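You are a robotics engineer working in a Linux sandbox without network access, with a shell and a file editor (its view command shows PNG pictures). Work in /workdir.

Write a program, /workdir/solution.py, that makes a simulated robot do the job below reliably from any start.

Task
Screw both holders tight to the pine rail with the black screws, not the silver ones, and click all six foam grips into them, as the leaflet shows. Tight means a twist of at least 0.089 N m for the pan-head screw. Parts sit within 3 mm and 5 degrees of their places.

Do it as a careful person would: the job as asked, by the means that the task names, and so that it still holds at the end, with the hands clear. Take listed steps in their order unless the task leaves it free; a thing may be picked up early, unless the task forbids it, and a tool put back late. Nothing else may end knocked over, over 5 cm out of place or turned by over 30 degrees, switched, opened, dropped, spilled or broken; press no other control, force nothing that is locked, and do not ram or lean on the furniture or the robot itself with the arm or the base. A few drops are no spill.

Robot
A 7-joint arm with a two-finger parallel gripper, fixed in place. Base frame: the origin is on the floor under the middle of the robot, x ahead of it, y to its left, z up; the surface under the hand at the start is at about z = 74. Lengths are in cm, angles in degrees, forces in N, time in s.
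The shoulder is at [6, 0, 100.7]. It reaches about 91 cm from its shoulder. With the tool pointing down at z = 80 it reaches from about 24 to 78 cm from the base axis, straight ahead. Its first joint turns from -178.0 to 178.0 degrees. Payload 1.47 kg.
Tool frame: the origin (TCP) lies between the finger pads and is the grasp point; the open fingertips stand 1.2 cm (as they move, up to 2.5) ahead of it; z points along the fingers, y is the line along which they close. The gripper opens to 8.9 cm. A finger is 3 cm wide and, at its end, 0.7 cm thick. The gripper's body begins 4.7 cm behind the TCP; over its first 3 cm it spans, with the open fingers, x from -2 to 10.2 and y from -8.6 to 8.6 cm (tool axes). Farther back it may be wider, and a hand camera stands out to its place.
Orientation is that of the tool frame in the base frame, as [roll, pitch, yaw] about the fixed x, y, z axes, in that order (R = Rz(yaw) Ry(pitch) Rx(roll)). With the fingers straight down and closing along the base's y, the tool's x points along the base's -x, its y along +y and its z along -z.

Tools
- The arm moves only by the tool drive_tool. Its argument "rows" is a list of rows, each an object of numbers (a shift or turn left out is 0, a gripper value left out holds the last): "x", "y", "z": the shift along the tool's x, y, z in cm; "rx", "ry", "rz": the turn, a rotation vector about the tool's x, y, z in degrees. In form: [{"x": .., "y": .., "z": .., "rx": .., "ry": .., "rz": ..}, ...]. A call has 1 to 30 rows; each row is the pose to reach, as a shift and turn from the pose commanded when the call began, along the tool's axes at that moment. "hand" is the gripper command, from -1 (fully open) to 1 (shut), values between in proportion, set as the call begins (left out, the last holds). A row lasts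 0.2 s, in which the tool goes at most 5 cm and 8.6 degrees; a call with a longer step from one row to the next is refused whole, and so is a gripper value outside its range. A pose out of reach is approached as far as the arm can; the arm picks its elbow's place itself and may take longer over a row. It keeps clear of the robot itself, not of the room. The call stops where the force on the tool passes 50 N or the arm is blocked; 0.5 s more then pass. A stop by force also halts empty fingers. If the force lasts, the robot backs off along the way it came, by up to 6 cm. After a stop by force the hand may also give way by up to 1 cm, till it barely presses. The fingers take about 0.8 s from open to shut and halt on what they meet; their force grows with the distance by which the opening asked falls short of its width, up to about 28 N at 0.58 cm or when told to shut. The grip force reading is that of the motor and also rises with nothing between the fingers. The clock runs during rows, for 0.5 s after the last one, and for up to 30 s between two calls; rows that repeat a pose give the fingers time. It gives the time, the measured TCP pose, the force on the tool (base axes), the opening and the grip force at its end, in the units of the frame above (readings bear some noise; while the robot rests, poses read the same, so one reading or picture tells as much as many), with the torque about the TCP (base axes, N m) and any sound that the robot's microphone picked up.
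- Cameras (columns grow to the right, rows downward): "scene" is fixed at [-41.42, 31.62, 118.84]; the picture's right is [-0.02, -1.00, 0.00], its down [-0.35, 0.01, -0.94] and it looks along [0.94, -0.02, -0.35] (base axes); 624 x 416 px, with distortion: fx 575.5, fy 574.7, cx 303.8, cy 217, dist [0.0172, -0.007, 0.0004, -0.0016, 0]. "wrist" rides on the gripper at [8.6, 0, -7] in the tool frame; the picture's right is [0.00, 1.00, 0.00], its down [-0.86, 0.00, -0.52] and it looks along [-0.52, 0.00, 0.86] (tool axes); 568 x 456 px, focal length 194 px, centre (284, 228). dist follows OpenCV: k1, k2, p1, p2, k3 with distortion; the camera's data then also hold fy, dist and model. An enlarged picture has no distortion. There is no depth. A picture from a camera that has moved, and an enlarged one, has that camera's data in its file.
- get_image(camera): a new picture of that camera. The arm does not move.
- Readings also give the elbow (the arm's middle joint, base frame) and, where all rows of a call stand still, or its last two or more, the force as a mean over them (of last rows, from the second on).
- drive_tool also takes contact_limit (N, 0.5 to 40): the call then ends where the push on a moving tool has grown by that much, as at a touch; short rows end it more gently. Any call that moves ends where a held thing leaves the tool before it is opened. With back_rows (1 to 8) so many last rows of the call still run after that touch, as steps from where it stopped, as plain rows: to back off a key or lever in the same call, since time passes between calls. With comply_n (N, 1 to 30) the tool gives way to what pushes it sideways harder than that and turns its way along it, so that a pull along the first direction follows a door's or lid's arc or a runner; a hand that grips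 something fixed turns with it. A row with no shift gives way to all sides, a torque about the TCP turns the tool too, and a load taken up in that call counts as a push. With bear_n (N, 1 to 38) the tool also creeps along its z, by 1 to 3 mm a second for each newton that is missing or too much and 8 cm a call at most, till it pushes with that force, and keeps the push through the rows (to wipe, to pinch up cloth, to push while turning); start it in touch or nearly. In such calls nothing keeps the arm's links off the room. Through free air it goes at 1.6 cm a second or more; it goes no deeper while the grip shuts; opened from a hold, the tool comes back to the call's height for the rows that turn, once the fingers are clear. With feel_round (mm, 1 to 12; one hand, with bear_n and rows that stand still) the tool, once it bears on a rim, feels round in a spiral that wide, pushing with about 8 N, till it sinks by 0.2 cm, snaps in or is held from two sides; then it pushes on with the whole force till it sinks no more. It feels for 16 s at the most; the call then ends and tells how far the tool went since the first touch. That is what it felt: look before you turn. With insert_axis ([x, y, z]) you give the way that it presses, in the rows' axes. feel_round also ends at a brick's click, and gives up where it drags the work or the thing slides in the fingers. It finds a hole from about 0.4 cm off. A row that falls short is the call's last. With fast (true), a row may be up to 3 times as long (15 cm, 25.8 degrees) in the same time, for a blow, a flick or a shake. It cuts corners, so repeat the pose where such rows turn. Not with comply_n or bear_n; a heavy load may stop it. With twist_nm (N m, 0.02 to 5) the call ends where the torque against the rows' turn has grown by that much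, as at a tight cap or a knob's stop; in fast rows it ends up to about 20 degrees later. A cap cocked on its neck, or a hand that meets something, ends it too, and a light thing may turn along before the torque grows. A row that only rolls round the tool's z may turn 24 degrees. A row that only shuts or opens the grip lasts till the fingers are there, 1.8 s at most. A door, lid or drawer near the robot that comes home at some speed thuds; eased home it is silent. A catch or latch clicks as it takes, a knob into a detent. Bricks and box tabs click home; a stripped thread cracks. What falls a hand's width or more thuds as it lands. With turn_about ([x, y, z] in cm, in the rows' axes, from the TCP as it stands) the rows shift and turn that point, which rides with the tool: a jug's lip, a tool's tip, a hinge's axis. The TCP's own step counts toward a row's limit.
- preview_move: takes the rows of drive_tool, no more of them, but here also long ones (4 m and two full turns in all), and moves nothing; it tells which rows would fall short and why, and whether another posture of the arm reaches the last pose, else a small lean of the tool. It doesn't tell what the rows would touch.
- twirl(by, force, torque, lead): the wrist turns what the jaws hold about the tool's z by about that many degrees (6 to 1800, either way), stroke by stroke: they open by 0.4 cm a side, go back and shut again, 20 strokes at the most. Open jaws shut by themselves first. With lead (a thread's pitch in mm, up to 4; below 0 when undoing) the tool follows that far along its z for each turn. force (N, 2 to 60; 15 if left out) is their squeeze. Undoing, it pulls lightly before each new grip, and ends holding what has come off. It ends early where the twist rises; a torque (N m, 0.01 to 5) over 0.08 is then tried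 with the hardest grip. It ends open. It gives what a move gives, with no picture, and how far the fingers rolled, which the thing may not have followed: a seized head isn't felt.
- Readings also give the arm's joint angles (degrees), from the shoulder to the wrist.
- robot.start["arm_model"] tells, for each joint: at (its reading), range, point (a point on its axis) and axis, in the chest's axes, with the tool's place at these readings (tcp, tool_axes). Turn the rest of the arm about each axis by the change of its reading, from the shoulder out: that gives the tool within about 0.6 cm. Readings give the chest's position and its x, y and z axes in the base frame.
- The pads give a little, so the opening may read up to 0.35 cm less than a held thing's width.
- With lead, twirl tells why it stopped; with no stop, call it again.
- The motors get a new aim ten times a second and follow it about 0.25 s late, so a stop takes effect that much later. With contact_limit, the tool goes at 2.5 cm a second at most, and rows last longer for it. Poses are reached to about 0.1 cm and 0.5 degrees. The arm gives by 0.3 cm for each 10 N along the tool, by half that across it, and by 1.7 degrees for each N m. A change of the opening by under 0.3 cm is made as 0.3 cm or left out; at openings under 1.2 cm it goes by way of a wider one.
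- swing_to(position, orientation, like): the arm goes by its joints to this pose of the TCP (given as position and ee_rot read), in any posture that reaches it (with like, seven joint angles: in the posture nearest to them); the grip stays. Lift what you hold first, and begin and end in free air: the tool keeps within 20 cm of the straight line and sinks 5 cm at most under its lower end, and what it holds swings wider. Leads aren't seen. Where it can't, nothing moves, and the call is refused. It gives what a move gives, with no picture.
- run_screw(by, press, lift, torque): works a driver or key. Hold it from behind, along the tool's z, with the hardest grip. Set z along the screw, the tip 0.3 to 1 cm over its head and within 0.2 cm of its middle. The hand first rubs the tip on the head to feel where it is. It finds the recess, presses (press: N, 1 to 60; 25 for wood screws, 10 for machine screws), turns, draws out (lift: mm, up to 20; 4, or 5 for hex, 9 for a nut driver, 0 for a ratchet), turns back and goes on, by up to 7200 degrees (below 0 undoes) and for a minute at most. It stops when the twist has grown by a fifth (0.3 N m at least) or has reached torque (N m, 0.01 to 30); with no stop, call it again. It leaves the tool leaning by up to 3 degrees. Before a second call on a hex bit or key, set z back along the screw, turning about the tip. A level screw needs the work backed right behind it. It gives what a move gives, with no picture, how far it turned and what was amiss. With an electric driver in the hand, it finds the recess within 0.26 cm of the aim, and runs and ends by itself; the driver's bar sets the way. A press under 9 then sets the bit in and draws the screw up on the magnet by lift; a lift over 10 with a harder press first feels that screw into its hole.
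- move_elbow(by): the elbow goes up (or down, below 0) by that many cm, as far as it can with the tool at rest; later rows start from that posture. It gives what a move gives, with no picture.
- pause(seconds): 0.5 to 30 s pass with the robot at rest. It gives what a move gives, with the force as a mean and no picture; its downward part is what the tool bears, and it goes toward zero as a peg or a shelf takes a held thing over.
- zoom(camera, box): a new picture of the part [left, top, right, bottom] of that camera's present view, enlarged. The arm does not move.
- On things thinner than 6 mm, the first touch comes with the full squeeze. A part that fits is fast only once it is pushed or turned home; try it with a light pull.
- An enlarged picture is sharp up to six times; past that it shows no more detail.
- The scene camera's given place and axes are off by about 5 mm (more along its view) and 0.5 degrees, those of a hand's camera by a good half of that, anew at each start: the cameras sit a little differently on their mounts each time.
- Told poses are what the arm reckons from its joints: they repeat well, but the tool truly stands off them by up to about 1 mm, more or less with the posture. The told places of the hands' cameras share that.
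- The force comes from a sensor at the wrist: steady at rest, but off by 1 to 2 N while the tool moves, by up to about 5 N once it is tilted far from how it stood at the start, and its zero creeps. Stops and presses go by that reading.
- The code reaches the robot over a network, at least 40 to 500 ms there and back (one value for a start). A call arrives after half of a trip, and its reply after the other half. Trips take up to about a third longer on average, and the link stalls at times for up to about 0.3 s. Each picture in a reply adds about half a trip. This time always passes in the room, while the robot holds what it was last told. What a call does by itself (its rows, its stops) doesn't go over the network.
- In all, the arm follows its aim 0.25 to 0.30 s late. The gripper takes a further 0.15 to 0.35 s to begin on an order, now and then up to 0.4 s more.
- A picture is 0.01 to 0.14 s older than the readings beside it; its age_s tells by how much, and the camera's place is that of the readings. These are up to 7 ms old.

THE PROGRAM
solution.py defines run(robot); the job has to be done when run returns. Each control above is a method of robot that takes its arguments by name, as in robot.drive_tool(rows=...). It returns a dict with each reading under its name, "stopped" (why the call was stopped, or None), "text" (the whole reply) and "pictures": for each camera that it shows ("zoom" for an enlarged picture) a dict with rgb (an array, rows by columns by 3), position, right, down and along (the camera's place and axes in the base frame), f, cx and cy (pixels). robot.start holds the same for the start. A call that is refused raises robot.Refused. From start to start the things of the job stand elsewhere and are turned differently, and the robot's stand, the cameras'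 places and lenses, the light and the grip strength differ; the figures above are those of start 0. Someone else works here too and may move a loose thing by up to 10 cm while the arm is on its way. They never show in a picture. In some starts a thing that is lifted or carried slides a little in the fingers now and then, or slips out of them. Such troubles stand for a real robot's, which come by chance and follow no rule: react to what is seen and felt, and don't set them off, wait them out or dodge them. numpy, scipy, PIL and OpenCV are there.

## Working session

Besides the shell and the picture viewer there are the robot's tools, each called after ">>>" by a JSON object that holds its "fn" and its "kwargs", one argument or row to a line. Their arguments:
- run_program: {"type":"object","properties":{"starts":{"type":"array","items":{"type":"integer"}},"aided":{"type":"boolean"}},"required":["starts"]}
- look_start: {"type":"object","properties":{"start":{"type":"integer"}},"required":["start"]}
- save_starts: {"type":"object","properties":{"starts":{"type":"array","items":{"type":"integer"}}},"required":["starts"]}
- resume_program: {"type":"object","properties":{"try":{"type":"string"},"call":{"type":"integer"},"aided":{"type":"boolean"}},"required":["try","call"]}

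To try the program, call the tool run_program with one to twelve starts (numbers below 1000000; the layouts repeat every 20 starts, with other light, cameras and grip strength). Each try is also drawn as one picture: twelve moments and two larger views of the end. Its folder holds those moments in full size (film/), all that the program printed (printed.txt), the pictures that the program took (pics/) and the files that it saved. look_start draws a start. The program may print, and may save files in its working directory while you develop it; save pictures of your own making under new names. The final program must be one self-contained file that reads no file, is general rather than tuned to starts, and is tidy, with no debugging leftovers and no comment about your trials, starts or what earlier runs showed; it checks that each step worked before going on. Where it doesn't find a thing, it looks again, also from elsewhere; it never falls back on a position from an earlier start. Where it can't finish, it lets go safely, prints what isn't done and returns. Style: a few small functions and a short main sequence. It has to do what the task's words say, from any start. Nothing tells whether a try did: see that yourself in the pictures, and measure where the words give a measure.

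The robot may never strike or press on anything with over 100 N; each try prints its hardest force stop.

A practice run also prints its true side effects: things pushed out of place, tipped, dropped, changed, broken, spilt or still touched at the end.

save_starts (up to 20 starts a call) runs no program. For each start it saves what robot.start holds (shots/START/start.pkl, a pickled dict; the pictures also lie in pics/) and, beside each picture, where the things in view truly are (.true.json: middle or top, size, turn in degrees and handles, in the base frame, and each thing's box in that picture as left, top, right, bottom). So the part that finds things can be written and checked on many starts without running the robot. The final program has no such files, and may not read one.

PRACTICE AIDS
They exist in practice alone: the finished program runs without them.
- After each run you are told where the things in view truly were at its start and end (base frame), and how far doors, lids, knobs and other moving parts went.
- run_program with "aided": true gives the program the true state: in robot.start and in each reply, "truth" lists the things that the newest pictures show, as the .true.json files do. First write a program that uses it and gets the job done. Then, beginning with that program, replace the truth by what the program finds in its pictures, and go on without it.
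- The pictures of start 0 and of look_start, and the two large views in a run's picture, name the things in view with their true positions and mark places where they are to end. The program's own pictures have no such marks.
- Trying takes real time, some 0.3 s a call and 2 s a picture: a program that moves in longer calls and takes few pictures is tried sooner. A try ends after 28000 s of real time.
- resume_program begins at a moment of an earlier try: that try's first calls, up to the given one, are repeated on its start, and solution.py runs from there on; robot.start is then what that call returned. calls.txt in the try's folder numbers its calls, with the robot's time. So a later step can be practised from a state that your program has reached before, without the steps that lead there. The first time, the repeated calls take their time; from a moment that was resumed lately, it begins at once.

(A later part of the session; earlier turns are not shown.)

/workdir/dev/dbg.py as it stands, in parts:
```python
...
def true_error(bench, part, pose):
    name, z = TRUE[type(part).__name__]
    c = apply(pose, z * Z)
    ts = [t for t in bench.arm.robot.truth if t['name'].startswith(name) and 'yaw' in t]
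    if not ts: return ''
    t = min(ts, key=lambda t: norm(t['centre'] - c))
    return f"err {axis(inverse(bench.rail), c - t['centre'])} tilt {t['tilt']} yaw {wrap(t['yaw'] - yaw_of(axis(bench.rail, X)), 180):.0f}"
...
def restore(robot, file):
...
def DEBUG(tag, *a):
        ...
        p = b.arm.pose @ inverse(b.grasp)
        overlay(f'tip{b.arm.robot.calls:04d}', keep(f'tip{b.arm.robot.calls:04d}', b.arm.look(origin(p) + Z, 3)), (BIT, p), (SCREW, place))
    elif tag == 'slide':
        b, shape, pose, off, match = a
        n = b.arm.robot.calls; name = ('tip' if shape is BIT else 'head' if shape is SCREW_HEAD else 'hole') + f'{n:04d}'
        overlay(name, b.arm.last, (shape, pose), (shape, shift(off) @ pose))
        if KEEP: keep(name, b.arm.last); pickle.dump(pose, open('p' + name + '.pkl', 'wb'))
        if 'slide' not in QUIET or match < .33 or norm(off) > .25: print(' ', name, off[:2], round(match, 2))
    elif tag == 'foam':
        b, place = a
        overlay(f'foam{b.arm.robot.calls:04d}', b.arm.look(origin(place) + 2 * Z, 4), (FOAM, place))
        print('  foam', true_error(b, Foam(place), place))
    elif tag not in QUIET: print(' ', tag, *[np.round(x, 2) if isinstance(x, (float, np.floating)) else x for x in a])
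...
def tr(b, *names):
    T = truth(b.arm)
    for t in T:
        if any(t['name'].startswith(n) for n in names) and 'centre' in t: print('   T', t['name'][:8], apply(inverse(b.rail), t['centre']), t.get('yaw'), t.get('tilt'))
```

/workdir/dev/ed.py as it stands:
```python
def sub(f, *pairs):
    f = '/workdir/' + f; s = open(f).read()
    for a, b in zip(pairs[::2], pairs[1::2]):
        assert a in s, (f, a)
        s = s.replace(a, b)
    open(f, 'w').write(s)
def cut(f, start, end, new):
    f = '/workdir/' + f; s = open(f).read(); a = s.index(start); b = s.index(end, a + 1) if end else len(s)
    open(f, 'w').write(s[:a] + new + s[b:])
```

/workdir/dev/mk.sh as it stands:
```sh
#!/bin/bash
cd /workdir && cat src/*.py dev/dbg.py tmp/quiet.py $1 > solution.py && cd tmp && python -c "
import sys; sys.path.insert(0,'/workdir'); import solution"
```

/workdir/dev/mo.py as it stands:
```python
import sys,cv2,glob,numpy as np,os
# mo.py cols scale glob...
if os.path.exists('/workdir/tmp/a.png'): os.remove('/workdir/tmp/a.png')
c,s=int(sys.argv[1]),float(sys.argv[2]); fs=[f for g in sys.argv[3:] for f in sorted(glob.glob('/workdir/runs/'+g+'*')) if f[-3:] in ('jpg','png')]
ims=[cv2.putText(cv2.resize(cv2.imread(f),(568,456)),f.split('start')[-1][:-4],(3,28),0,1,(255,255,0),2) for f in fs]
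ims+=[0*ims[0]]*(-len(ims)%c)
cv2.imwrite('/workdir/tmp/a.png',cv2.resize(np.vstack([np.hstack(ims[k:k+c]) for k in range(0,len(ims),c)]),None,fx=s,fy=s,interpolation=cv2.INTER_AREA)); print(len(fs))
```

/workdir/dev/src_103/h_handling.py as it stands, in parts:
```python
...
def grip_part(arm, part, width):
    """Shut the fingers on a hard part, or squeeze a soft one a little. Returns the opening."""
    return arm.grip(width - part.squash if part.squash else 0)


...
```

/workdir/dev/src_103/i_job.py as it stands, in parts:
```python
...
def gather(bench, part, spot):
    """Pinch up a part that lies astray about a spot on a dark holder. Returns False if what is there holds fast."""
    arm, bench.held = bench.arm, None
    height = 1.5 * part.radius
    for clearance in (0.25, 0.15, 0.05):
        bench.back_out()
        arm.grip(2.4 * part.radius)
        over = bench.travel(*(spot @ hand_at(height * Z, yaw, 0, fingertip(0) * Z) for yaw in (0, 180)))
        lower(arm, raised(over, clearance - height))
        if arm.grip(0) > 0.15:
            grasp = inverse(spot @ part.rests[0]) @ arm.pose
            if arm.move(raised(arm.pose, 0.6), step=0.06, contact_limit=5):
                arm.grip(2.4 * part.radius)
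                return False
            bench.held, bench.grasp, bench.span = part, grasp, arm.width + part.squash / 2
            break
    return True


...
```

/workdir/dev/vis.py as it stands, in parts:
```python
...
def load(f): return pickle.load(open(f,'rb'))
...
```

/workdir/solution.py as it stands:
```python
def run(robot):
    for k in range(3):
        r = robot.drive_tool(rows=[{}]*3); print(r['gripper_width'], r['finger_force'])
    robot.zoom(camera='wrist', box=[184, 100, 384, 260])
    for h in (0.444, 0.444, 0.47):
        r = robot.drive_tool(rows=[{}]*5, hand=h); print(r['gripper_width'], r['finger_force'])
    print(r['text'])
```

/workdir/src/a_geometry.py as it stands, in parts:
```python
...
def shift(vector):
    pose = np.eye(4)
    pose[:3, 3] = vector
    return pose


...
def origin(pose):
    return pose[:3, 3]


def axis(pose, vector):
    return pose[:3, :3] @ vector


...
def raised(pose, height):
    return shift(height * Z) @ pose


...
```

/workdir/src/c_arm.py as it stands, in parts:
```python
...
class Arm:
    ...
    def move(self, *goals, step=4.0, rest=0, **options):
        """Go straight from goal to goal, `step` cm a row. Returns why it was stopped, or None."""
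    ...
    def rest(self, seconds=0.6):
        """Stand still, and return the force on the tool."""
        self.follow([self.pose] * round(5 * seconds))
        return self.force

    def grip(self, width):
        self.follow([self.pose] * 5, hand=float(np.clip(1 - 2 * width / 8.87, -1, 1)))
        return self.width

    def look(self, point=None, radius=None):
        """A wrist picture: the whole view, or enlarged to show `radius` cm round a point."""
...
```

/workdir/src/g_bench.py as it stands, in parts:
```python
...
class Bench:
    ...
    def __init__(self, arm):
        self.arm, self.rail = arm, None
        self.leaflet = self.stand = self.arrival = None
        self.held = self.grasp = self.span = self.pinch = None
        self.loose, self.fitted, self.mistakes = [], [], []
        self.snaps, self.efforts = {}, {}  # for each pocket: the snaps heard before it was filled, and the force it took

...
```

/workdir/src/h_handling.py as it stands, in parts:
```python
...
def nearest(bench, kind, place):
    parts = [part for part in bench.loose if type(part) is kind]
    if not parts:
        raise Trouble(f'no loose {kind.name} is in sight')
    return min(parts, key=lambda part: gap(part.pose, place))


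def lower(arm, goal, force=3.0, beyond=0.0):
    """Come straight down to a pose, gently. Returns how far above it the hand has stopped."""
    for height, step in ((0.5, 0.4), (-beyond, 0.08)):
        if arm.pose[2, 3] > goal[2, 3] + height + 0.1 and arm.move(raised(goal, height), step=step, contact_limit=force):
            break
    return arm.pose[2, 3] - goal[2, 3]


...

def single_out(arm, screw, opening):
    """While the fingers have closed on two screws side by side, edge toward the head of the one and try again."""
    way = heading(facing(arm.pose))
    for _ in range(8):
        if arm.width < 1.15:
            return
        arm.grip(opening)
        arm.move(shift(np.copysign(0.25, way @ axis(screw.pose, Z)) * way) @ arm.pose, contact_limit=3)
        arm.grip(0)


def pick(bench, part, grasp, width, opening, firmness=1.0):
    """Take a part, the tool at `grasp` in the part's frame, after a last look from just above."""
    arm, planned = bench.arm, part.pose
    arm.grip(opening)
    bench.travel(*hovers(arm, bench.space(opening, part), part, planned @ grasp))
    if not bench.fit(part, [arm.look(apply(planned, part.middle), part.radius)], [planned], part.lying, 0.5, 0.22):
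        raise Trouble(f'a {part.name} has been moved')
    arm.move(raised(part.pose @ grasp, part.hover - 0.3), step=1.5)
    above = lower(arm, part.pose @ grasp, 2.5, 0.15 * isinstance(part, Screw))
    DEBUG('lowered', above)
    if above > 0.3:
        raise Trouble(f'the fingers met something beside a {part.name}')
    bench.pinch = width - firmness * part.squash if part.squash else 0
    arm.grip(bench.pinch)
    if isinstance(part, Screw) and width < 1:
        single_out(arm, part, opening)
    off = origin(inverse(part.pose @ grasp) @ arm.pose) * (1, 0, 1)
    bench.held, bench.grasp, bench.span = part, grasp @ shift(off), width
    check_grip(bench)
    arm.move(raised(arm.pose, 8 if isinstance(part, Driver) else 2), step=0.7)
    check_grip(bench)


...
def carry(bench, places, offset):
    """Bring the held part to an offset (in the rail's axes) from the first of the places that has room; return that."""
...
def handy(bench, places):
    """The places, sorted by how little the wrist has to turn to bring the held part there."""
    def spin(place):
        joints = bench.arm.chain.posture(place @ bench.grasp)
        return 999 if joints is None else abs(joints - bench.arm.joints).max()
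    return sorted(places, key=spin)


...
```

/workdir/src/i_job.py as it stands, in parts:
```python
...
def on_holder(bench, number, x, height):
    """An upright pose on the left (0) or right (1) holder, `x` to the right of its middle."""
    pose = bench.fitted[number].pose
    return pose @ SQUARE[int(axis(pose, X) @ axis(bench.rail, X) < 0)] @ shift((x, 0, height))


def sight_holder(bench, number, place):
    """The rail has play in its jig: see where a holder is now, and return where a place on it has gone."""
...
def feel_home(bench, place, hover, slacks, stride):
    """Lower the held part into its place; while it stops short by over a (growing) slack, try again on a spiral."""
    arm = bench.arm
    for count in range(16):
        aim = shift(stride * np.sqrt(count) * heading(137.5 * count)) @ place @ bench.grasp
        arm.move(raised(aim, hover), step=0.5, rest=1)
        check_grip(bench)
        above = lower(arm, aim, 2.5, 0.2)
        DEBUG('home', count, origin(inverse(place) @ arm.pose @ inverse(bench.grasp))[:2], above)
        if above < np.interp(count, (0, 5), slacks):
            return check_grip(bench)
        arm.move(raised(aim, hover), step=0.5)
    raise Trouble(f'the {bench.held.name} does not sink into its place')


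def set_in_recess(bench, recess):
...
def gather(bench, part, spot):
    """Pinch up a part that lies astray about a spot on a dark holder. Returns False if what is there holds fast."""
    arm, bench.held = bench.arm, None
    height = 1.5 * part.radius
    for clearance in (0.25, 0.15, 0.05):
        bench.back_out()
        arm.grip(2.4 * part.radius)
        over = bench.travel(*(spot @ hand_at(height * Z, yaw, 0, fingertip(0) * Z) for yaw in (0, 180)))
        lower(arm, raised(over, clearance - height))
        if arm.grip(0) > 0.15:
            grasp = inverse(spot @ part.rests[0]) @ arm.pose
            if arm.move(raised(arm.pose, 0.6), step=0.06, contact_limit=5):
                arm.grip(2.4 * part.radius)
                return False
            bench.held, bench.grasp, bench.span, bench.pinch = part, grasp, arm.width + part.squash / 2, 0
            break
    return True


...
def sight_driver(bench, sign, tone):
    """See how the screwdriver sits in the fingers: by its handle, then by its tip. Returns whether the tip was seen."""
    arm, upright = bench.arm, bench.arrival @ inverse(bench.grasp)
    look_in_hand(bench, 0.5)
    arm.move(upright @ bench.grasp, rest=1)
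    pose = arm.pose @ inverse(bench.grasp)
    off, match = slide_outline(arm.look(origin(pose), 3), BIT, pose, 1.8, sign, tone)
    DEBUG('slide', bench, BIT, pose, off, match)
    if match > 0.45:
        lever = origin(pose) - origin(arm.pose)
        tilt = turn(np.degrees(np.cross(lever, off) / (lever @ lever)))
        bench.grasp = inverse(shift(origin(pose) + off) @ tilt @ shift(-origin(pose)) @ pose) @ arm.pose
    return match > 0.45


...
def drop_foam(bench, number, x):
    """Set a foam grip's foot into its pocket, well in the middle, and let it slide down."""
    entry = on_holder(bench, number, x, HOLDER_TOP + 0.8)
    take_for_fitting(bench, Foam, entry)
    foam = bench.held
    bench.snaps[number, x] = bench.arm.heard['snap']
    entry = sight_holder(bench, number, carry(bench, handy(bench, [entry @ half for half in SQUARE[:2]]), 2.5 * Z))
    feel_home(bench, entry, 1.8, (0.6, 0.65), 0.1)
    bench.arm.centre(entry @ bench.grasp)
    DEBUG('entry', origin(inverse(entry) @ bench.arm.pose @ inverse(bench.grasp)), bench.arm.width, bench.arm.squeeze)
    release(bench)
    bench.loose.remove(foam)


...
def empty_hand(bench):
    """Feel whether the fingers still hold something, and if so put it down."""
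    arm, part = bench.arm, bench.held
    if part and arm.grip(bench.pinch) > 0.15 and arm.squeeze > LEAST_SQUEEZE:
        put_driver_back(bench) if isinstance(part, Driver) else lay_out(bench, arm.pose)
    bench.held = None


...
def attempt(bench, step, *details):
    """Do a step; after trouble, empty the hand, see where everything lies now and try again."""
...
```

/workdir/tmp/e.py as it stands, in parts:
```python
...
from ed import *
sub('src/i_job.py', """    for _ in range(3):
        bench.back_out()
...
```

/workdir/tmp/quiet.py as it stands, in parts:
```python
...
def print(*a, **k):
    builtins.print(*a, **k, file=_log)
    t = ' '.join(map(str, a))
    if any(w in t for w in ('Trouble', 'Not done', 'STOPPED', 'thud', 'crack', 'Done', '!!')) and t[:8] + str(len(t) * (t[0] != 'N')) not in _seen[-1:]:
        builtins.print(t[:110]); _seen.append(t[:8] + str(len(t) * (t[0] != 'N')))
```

```bash
cd /workdir && python - <<'E'
import sys; sys.path.insert(0,'dev')
from ed import *
sub('src/c_arm.py','''8.87, -1, 1)))
''','''8.87, -1, 1)))
        if abs(self.width - width) > 0.15 and self.squeeze < 2:
            self.rest(1)
''')
sub('src/h_handling.py','''    bench.pinch = width - firmness * part.squash if part.squash else 0
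    arm.grip(bench.pinch)
''','''    arm.grip(width - firmness * part.squash if part.squash else 0)
''')
sub('src/g_bench.py'," = self.pinch = None"," = None")
sub('src/i_job.py',"bench.held, bench.grasp, bench.span, bench.pinch = part, grasp, arm.width + part.squash / 2, 0","bench.held, bench.grasp, bench.span = part, grasp, arm.width + part.squash / 2",
"    if part and arm.grip(bench.pinch) > 0.15 and","    arm.rest(1)\n    if part and arm.width > 0.15 and")
E
cat > tmp/t.py <<'E'
QUIET = ['hole', 'scores', 'notch', 'ease', 'lowered']
def run(robot):
    b = restore(robot, '/workdir/runs/104_start53/pose0054.pkl'); a = b.arm
    entry = on_holder(b, 0, -5.2, HOLDER_TOP + 0.8)
    f = nearest(b, Foam, a.pose); f.pose = pickle.load(open('/workdir/runs/104_start53/pose0054.pkl', 'rb'))[2]
    a.rest(1); b.held, b.grasp, b.span = f, inverse(f.pose) @ a.pose, 2.8
    b.grasp[1, 3] = 0
    a.move(raised(a.pose, 2), step=.7)
    entry = sight_holder(b, 0, carry(b, handy(b, [entry @ half for half in SQUARE[:2]]), 2.5 * Z))
    def show(tag):
        p = a.pose @ inverse(b.grasp); a.look(origin(p), 4)
        print(tag, true_error(b, b.held, p), a.width, a.squeeze)
    show('start')
    for off in ((.3, 0, 0), (0, .3, 0), (-.45, 0, 0), (0, -.45, 0), (.6, 0, 0)):
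        aim = shift(axis(b.rail, off)) @ entry @ b.grasp
        a.move(raised(aim, 1.8), step=.5, rest=1)
        print(off, round(lower(a, aim, 2.5, .2), 2), a.force)
        a.move(raised(aim, 1.8), step=.5); show('  after')
E
cat src/*.py dev/dbg.py tmp/t.py > solution.py
```

```text
(no output)
```

>>> {"fn": "resume_program", "kwargs": {
  "try": "104_start53",
  "call": 693,
  "aided": true
}}

```text
start 53: the program ran to its end; ended at 1287 s after 29 calls; force stops 0; side effects: hr grip5 is still touched; picture: runs/106_start53/film.png
truly, at the start (base frame, cm): three-slot holder middle [26.0, 39.5, 77.0], turned 177.0 degrees; three-slot holder middle [41.1, 19.5, 77.0], turned 101.0 degrees; foam grip middle [9.6, 56.8, 75.3], turned 31.0 degrees; foam grip middle [33.7, 57.4, 75.3], turned -130.0 degrees; foam grip middle [29.4, 61.0, 75.3], turned -49.0 degrees; foam grip middle [37.5, 63.9, 75.3], turned 177.0 degrees; foam grip middle [54.7, 46.4, 75.3], turned -59.0 degrees; foam grip middle [26.3, 71.8, 75.3], turned -48.0 degrees; boxed screw middle [14.3, 46.5, 74.7], turned 85.0 degrees; boxed screw middle [11.4, 49.1, 74.7], turned -102.0 degrees; boxed screw middle [16.2, 48.4, 74.7], turned -147.0 degrees; screw carton middle [13.6, 48.6, 74.8], turned -41.0 degrees; boxed screw middle [13.1, 50.8, 74.7], turned -88.0 degrees
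truly, at the end (base frame, cm): three-slot holder middle [44.4, 43.2, 80.5], turned 135.0 degrees; three-slot holder middle [60.6, 27.0, 80.5], turned 135.0 degrees; foam grip middle [9.6, 56.8, 75.3], turned 31.0 degrees; foam grip middle [28.5, 39.4, 75.3], turned 135.0 degrees; foam grip middle [29.4, 61.0, 75.3], turned -49.0 degrees; foam grip middle [37.5, 63.9, 75.3], turned 177.0 degrees; foam grip middle [41.2, 46.4, 86.6], turned 135.0 degrees; foam grip middle [26.3, 71.8, 75.3], turned -48.0 degrees; pan-head screw middle [37.8, 49.8, 77.4], turned 109.0 degrees; rack top rail middle [52.5, 35.1, 75.9], turned -45.0 degrees; boxed screw middle [16.2, 48.4, 74.7], turned -147.0 degrees; boxed screw middle [14.3, 46.5, 74.7], turned 85.0 degrees; screw carton middle [13.6, 48.6, 74.8], turned -41.0 degrees; boxed screw middle [13.1, 50.8, 74.7], turned -88.0 degrees; boxed screw middle [11.4, 49.1, 74.7], turned -102.0 degrees; leaflet middle [73.0, 52.1, 87.3], turned -56.0 degrees
  fit 6 holder 1 0.77 [-0.08  0.11  0.  ] [ 0.  0. -0.] err [-0.03  0.02 -0.  ] tilt 0 yaw 0
start err [-0.09 -0.02  0.08] tilt 1 yaw 0 2.56 2.4
(0.3, 0, 0) 1.33 [-1.  -0.3 -0.6]
  after err [-0.05 -0.02  0.07] tilt 1 yaw 0 2.56 2.2
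(0, 0.3, 0) 1.21 [-0.9 -0.5 -0.7]
  after err [-0.11  0.01 -0.11] tilt 4 yaw 1 2.56 2.6
(-0.45, 0, 0) 1.26 [-0.8 -0.4 -0.9]
  after err [-0.11  0.01 -0.35] tilt 2 yaw 0 2.56 2.0
(0, -0.45, 0) 0.84 [-0.7 -0.6 -1.3]
  after err [-0.04  0.01 -0.48] tilt 5 yaw 0 2.56 2.6
(0.6, 0, 0) 0.69 [-1.  -0.1 -0.3]
  after err [-0.1 -0.  -0.5] tilt 6 yaw 0 2.56 2.2
```

```bash
cd /workdir && sed -i 's/lower(a, aim, 2.5, .2)/lower(a, aim, 1.5, .2)/; s/(.6, 0, 0)):/(.6, 0, 0), (0, 0, 0), (.15, 0, 0), (-.15, 0, 0), (0, .15, 0), (0, -.15, 0), (0, 0, 0)):/' tmp/t.py && cat src/*.py dev/dbg.py tmp/t.py > solution.py
```

```text
(no output)
```

>>> {"fn": "resume_program", "kwargs": {
  "try": "104_start53",
  "call": 693,
  "aided": true
}}

```text
start 53: the program ran to its end; ended at 1318 s after 55 calls; force stops 0; side effects: hr grip5 is still touched; picture: runs/107_start53/film.png
truly, at the start (base frame, cm): three-slot holder middle [26.0, 39.5, 77.0], turned 177.0 degrees; three-slot holder middle [41.1, 19.5, 77.0], turned 101.0 degrees; foam grip middle [9.6, 56.8, 75.3], turned 31.0 degrees; foam grip middle [33.7, 57.4, 75.3], turned -130.0 degrees; foam grip middle [29.4, 61.0, 75.3], turned -49.0 degrees; foam grip middle [37.5, 63.9, 75.3], turned 177.0 degrees; foam grip middle [54.7, 46.4, 75.3], turned -59.0 degrees; foam grip middle [26.3, 71.8, 75.3], turned -48.0 degrees; boxed screw middle [14.3, 46.5, 74.7], turned 85.0 degrees; boxed screw middle [11.4, 49.1, 74.7], turned -102.0 degrees; boxed screw middle [16.2, 48.4, 74.7], turned -147.0 degrees; screw carton middle [13.6, 48.6, 74.8], turned -41.0 degrees; boxed screw middle [13.1, 50.8, 74.7], turned -88.0 degrees
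truly, at the end (base frame, cm): three-slot holder middle [44.4, 43.2, 80.5], turned 135.0 degrees; three-slot holder middle [60.6, 27.0, 80.5], turned 135.0 degrees; foam grip middle [9.6, 56.8, 75.3], turned 31.0 degrees; foam grip middle [28.5, 39.4, 75.3], turned 135.0 degrees; foam grip middle [29.4, 61.0, 75.3], turned -49.0 degrees; foam grip middle [37.5, 63.9, 75.3], turned 177.0 degrees; foam grip middle [40.8, 46.8, 86.7], turned 135.0 degrees; foam grip middle [26.3, 71.8, 75.3], turned -48.0 degrees; pan-head screw middle [37.8, 49.8, 77.4], turned 109.0 degrees; rack top rail middle [52.5, 35.1, 75.9], turned -45.0 degrees; boxed screw middle [16.2, 48.4, 74.7], turned -147.0 degrees; boxed screw middle [14.3, 46.5, 74.7], turned 85.0 degrees; screw carton middle [13.6, 48.6, 74.8], turned -41.0 degrees; boxed screw middle [13.1, 50.8, 74.7], turned -88.0 degrees; boxed screw middle [11.4, 49.1, 74.7], turned -102.0 degrees; leaflet middle [73.0, 52.1, 87.3], turned -56.0 degrees
  fit 6 holder 1 0.77 [-0.08  0.1   0.  ] [ 0.  0. -0.] err [-0.02  0.01 -0.  ] tilt 0 yaw 0
start err [-0.08 -0.05  0.14] tilt 1 yaw 0 2.56 2.4
(0.3, 0, 0) 1.33 [-0.8 -0.5 -0.6]
  after err [-0.06 -0.01  0.06] tilt 2 yaw 0 2.56 2.2
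(0, 0.3, 0) 1.18 [-0.8 -0.3 -0.8]
  after err [-0.08 -0.   -0.08] tilt 5 yaw 0 2.6 2.5
(-0.45, 0, 0) 1.12 [-0.9 -0.4 -1.1]
  after err [-0.18 -0.03 -0.18] tilt 8 yaw 0 2.56 1.8
(0, -0.45, 0) 0.96 [-0.7 -0.4 -0.8]
  after err [-0.16  0.01 -0.3 ] tilt 11 yaw 0 2.56 2.3
(0.6, 0, 0) 0.9 [-0.9 -0.6 -0.7]
  after err [-0.17 -0.04 -0.26] tilt 12 yaw 1 2.56 2.2
(0, 0, 0) 0.65 [-0.9 -0.5 -0.8]
  after err [-0.09 -0.   -0.4 ] tilt 13 yaw 0 2.56 2.5
(0.15, 0, 0) 0.67 [-1.  -0.2 -0.8]
  after err [-0.11 -0.05 -0.48] tilt 13 yaw 0 2.56 2.9
(-0.15, 0, 0) 0.53 [-0.9 -0.8 -0.5]
  after err [-0.1  -0.01 -0.47] tilt 15 yaw 0 2.56 1.8
(0, 0.15, 0) 0.51 [-0.6 -0.3 -0.8]
  after err [-0.14  0.02 -0.57] tilt 16 yaw 0 2.56 3.3
(0, -0.15, 0) 0.5 [-0.8 -0.5 -0.5]
  after err [-0.07 -0.07 -0.5 ] tilt 16 yaw 0 2.56 2.0
(0, 0, 0) 0.46 [-0.9 -0.3 -0.8]
  after err [-0.12  0.01 -0.6 ] tilt 17 yaw 0 2.56 2.1
```

```bash
cd /workdir && python - <<'E'
import sys; sys.path.insert(0,'dev')
from ed import *
sub('src/h_handling.py','''    arm.grip(width - firmness * part.squash if part.squash else 0)
''','''    grip_part(arm, part, width, firmness)
''','def single_out(','''def grip_part(arm, part, width, firmness=1.0):
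    """Shut the fingers on a hard part, or squeeze a soft one a little."""
    arm.grip(width - firmness * part.squash if part.squash else 0)


def single_out(''')
sub('src/i_job.py','''        arm.move(raised(aim, hover), step=0.5)
''','''        arm.move(raised(aim, hover), step=0.5)
        if arm.squeeze < 5:
            grip_part(arm, bench.held, bench.span)
''',
'''    feel_home(bench, entry, 1.8''','''    DEBUG('inhand', bench, entry)
    feel_home(bench, entry, 1.8''')
sub('dev/dbg.py',"    elif tag == 'foam':","""    elif tag == 'inhand':
        b, place = a
        print('  inhand', true_error(b, b.held, b.arm.pose @ inverse(b.grasp)), b.span)
    elif tag == 'foam':""")
E
cat > tmp/t.py <<'E'
QUIET = ['hole', 'scores', 'notch', 'lowered']
def run(robot):
    f = '094_start56/stage438' if abs(robot.start['time_s'] - 691.2) < 3 else '094_start63/stage492'
    b = restore(robot, f'/workdir/runs/{f}.pkl'); a = b.arm
    attempt(b, put_driver_back); tr(b, 'electric')
E
cat src/*.py dev/dbg.py tmp/t.py > solution.py
```

```text
(no output)
```

>>> {"fn": "resume_program", "kwargs": {
  "try": "094_start56",
  "call": 438,
  "aided": true
}}

```text
start 56: the program ran to its end; ended at 754 s after 40 calls; force stops 0; side effects: none; picture: runs/108_start56/film.png
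truly, at the start (base frame, cm): three-slot holder middle [40.9, 15.6, 77.0], turned 0.0 degrees; three-slot holder middle [54.6, -0.4, 77.0], turned 160.0 degrees; foam grip middle [35.7, 28.6, 75.3], turned 13.0 degrees; foam grip middle [36.8, 59.0, 75.3], turned -72.0 degrees; foam grip middle [38.0, 49.3, 75.3], turned 11.0 degrees; foam grip middle [45.0, 52.2, 75.3], turned 22.0 degrees; foam grip middle [55.3, 46.2, 75.3], turned -53.0 degrees; foam grip middle [18.6, 50.7, 75.3], turned 53.0 degrees; pan-head screw middle [69.6, -2.7, 74.3], turned -18.0 degrees; pan-head screw middle [64.0, -12.2, 74.3], turned -39.0 degrees; boxed screw middle [20.2, 36.6, 74.7], turned -88.0 degrees; boxed screw middle [23.3, 34.3, 74.7], turned -147.0 degrees; boxed screw middle [18.5, 34.9, 74.7], turned -102.0 degrees; screw carton middle [20.7, 34.4, 74.8], turned -41.0 degrees; boxed screw middle [21.4, 32.4, 74.7], turned 85.0 degrees; folded teal t-shirt middle [2.5, 62.9, 77.1], turned -44.0 degrees
truly, at the end (base frame, cm): three-slot holder middle [51.5, 29.0, 80.5], turned -45.0 degrees; three-slot holder middle [67.7, 12.8, 80.5], turned 135.0 degrees; foam grip middle [29.1, 30.7, 75.3], turned 26.0 degrees; foam grip middle [36.8, 59.0, 75.3], turned -72.0 degrees; foam grip middle [38.0, 49.3, 75.3], turned 11.0 degrees; foam grip middle [45.0, 52.2, 75.3], turned 22.0 degrees; foam grip middle [55.3, 46.2, 75.3], turned -53.0 degrees; foam grip middle [18.6, 50.7, 75.3], turned 53.0 degrees; pan-head screw middle [44.9, 35.6, 77.4], turned 80.0 degrees; electric cross screwdriver middle [93.5, -0.5, 89.9], turned -13.0 degrees; way bar (green end pushed in: it drives in; red: o middle [93.5, -1.0, 84.8], slid to 0.5 (shut -0.5, open 0.5); electric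 cross screwdriver shaft middle [93.7, -0.5, 79.5], turned to -9073.3 degrees (shut 0.0, open 360.0); tool block middle [93.8, -0.6, 77.5], turned -12.0 degrees; screw block middle [72.7, -13.3, 75.1], turned -45.0 degrees; leaflet middle [79.9, 30.9, 87.3], turned -49.0 degrees
truly, parts that move: way bar (green end pushed in: it drives in; red: o slides from -5 (shut) to 5 (open) mm: 5 at the start, 5 to 5 on the way, 5 at the end; electric cross screwdriver shaft turns from 0 (shut) to 360 (open) degrees: 0 at the start, -9073.3 to 0 on the way, -9073.3 at the end
  socket [ 0.18 -0.1   0.  ] 0.76
  fit 6 screwd H 0.78 [-1.16  0.    0.14] [0. 4. 0.] err [ 0.07  0.02 -0.13] tilt 1 yaw 32
  tip0008 [ 1.16 -0.24] 0.7
  home 0 [ 0.03 -0.01] 1.39
  home 1 [-0.19  0.11] 0.98
  home 2 [ 0.16 -0.36] 1.41
  home 3 [0.16 0.36] 1.42
  home 4 [-0.49 -0.1 ] 0.4
  ease -3.1 [0.14 1.44 0.57] -0.0
  ease -3.09 [-0.84  1.38  5.79] -0.02
  ease -2.22 [-0.18  1.36  5.16] 0.07
  ease -2.73 [-0.16  0.17 -0.09] -0.02
  ease -2.23 [-0.07  0.19 -0.04] -0.03
  ease -1.76 [0.02 0.3  0.13] -0.0
  ease -1.26 [ 0.04 -0.05  0.07] 0.01
  ease -0.72 [ 0.38 -0.02  0.12] -0.0
  ease -0.24 [ 0.12 -0.1  -0.04] 0.0
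  ease -0.04 [0.38 0.07 0.58] -0.0
   T electric [39.15  8.72 15.95] -13.0 1
   T electric [39.29  8.86  5.55] None None
```

>>> {"fn": "resume_program", "kwargs": {
  "try": "094_start63",
  "call": 492,
  "aided": true
}}

```text
start 63: the program ran to its end; ended at 986 s after 22 calls; force stops 0; side effects: none; picture: runs/109_start63/film.png
truly, at the start (base frame, cm): three-slot holder middle [25.5, 46.1, 77.0], turned -40.0 degrees; three-slot holder middle [40.5, 24.8, 77.0], turned -50.0 degrees; foam grip middle [21.5, 63.9, 75.3], turned -144.0 degrees; foam grip middle [14.2, 68.7, 75.3], turned 173.0 degrees; foam grip middle [45.9, 63.1, 75.3], turned 40.0 degrees; foam grip middle [44.4, 70.5, 75.3], turned -167.0 degrees; foam grip middle [18.2, 42.0, 75.3], turned -41.0 degrees; foam grip middle [25.1, 36.4, 75.3], turned 52.0 degrees; pan-head screw middle [61.1, -3.5, 74.3], turned -72.0 degrees; pan-head screw middle [33.9, 20.3, 74.3], turned -174.0 degrees; boxed screw middle [7.2, 53.6, 74.7], turned 85.0 degrees; boxed screw middle [4.4, 56.2, 74.7], turned -102.0 degrees; screw carton middle [6.6, 55.6, 74.8], turned -41.0 degrees; boxed screw middle [9.1, 55.5, 74.7], turned -147.0 degrees; boxed screw middle [6.0, 57.9, 74.7], turned -88.0 degrees
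truly, at the end (base frame, cm): three-slot holder middle [37.3, 50.2, 80.5], turned -45.0 degrees; three-slot holder middle [53.6, 34.0, 80.5], turned -45.0 degrees; foam grip middle [21.5, 63.9, 75.3], turned -144.0 degrees; foam grip middle [14.2, 68.7, 75.3], turned 173.0 degrees; foam grip middle [45.9, 63.1, 75.3], turned 40.0 degrees; foam grip middle [44.4, 70.5, 75.3], turned -167.0 degrees; foam grip middle [18.2, 42.0, 75.3], turned -41.0 degrees; foam grip middle [25.1, 36.4, 75.3], turned 52.0 degrees; pan-head screw middle [30.7, 56.8, 77.4], turned 112.0 degrees; electric cross screwdriver middle [74.3, 23.1, 89.9], turned -19.0 degrees; way bar (green end pushed in: it drives in; red: o middle [74.3, 22.5, 84.8], slid to 0.5 (shut -0.5, open 0.5); electric cross screwdriver shaft middle [74.5, 23.0, 79.5], turned to -25881.7 degrees (shut 0.0, open 360.0); tool block middle [74.5, 23.0, 77.5], turned -19.0 degrees; screw block middle [58.5, 7.9, 75.1], turned -45.0 degrees; leaflet middle [70.2, 52.4, 87.3], turned -44.0 degrees; rack top rail middle [45.4, 42.1, 75.9], turned -45.0 degrees
truly, parts that move: way bar (green end pushed in: it drives in; red: o slides from -5 (shut) to 5 (open) mm: 5 at the start, 5 to 5 on the way, 5 at the end; electric cross screwdriver shaft turns from 0 (shut) to 360 (open) degrees: 0 at the start, -25881.7 to 0 on the way, -25881.7 at the end
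  socket [-0.04 -0.04  0.  ] 0.61
  fit 4 screwd H 0.9 [ 0.91 -0.11 -0.08] [-0. -2.  0.] err [-0.07 -0.15 -0.03] tilt 5 yaw 25
  tip0006 [ 0.68 -0.26] 0.71
  home 0 [ 0.05 -0.  ] -0.19
  ease -2.51 [-0.32 -0.14  0.23] 0.02
  ease -2.02 [-0.21  0.14 -0.07] -0.02
  ease -1.5 [0.17 0.34 0.04] -0.04
  ease -1.01 [-0.04 -0.17  0.03] 0.0
  ease -0.52 [ 0.04  0.66 -0.16] -0.04
  ease -0.01 [-0.16 -0.14  0.11] 0.03
   T electric [33.91  7.   15.92] -19.0 1
   T electric [34.13  7.07  5.52] None None
```

```bash
cd /workdir && python dev/mo.py 4 0.7 108_start56/fit0006_0.j 108_start56/tip0008.j 109_start63/fit0004_0.j 109_start63/tip0006.j
```

```text
4
```

View /workdir/tmp/a.png

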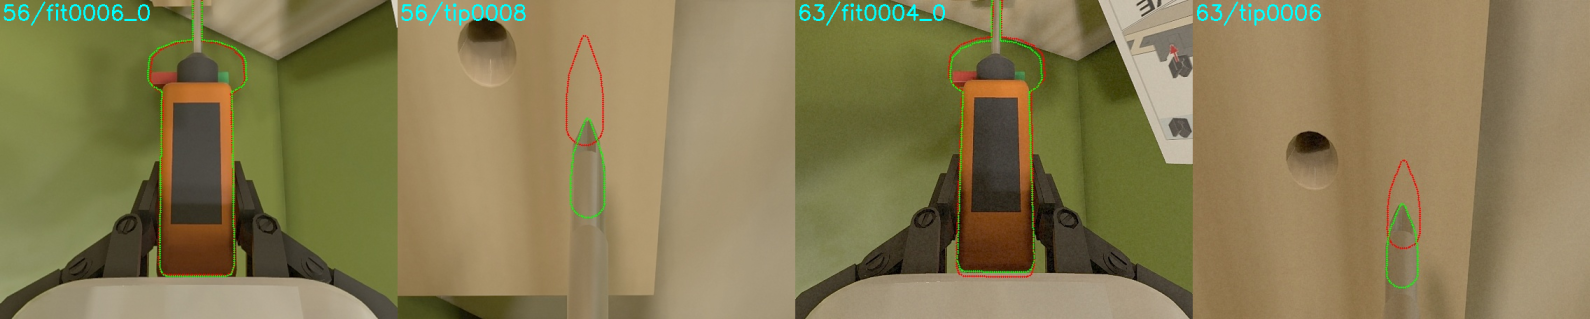

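```bash
cd /workdir && python - <<'E'
import sys; sys.path.insert(0,'dev')
from ed import *
sub('src/i_job.py',"    if match > 0.45:\n        lever","    if match > 0.5:\n        lever","return match > 0.45","return match > 0.5")
E
dev/mk.sh; python -m pyflakes solution.py | head
```

```text
python3.13: No module named pyflakes
```

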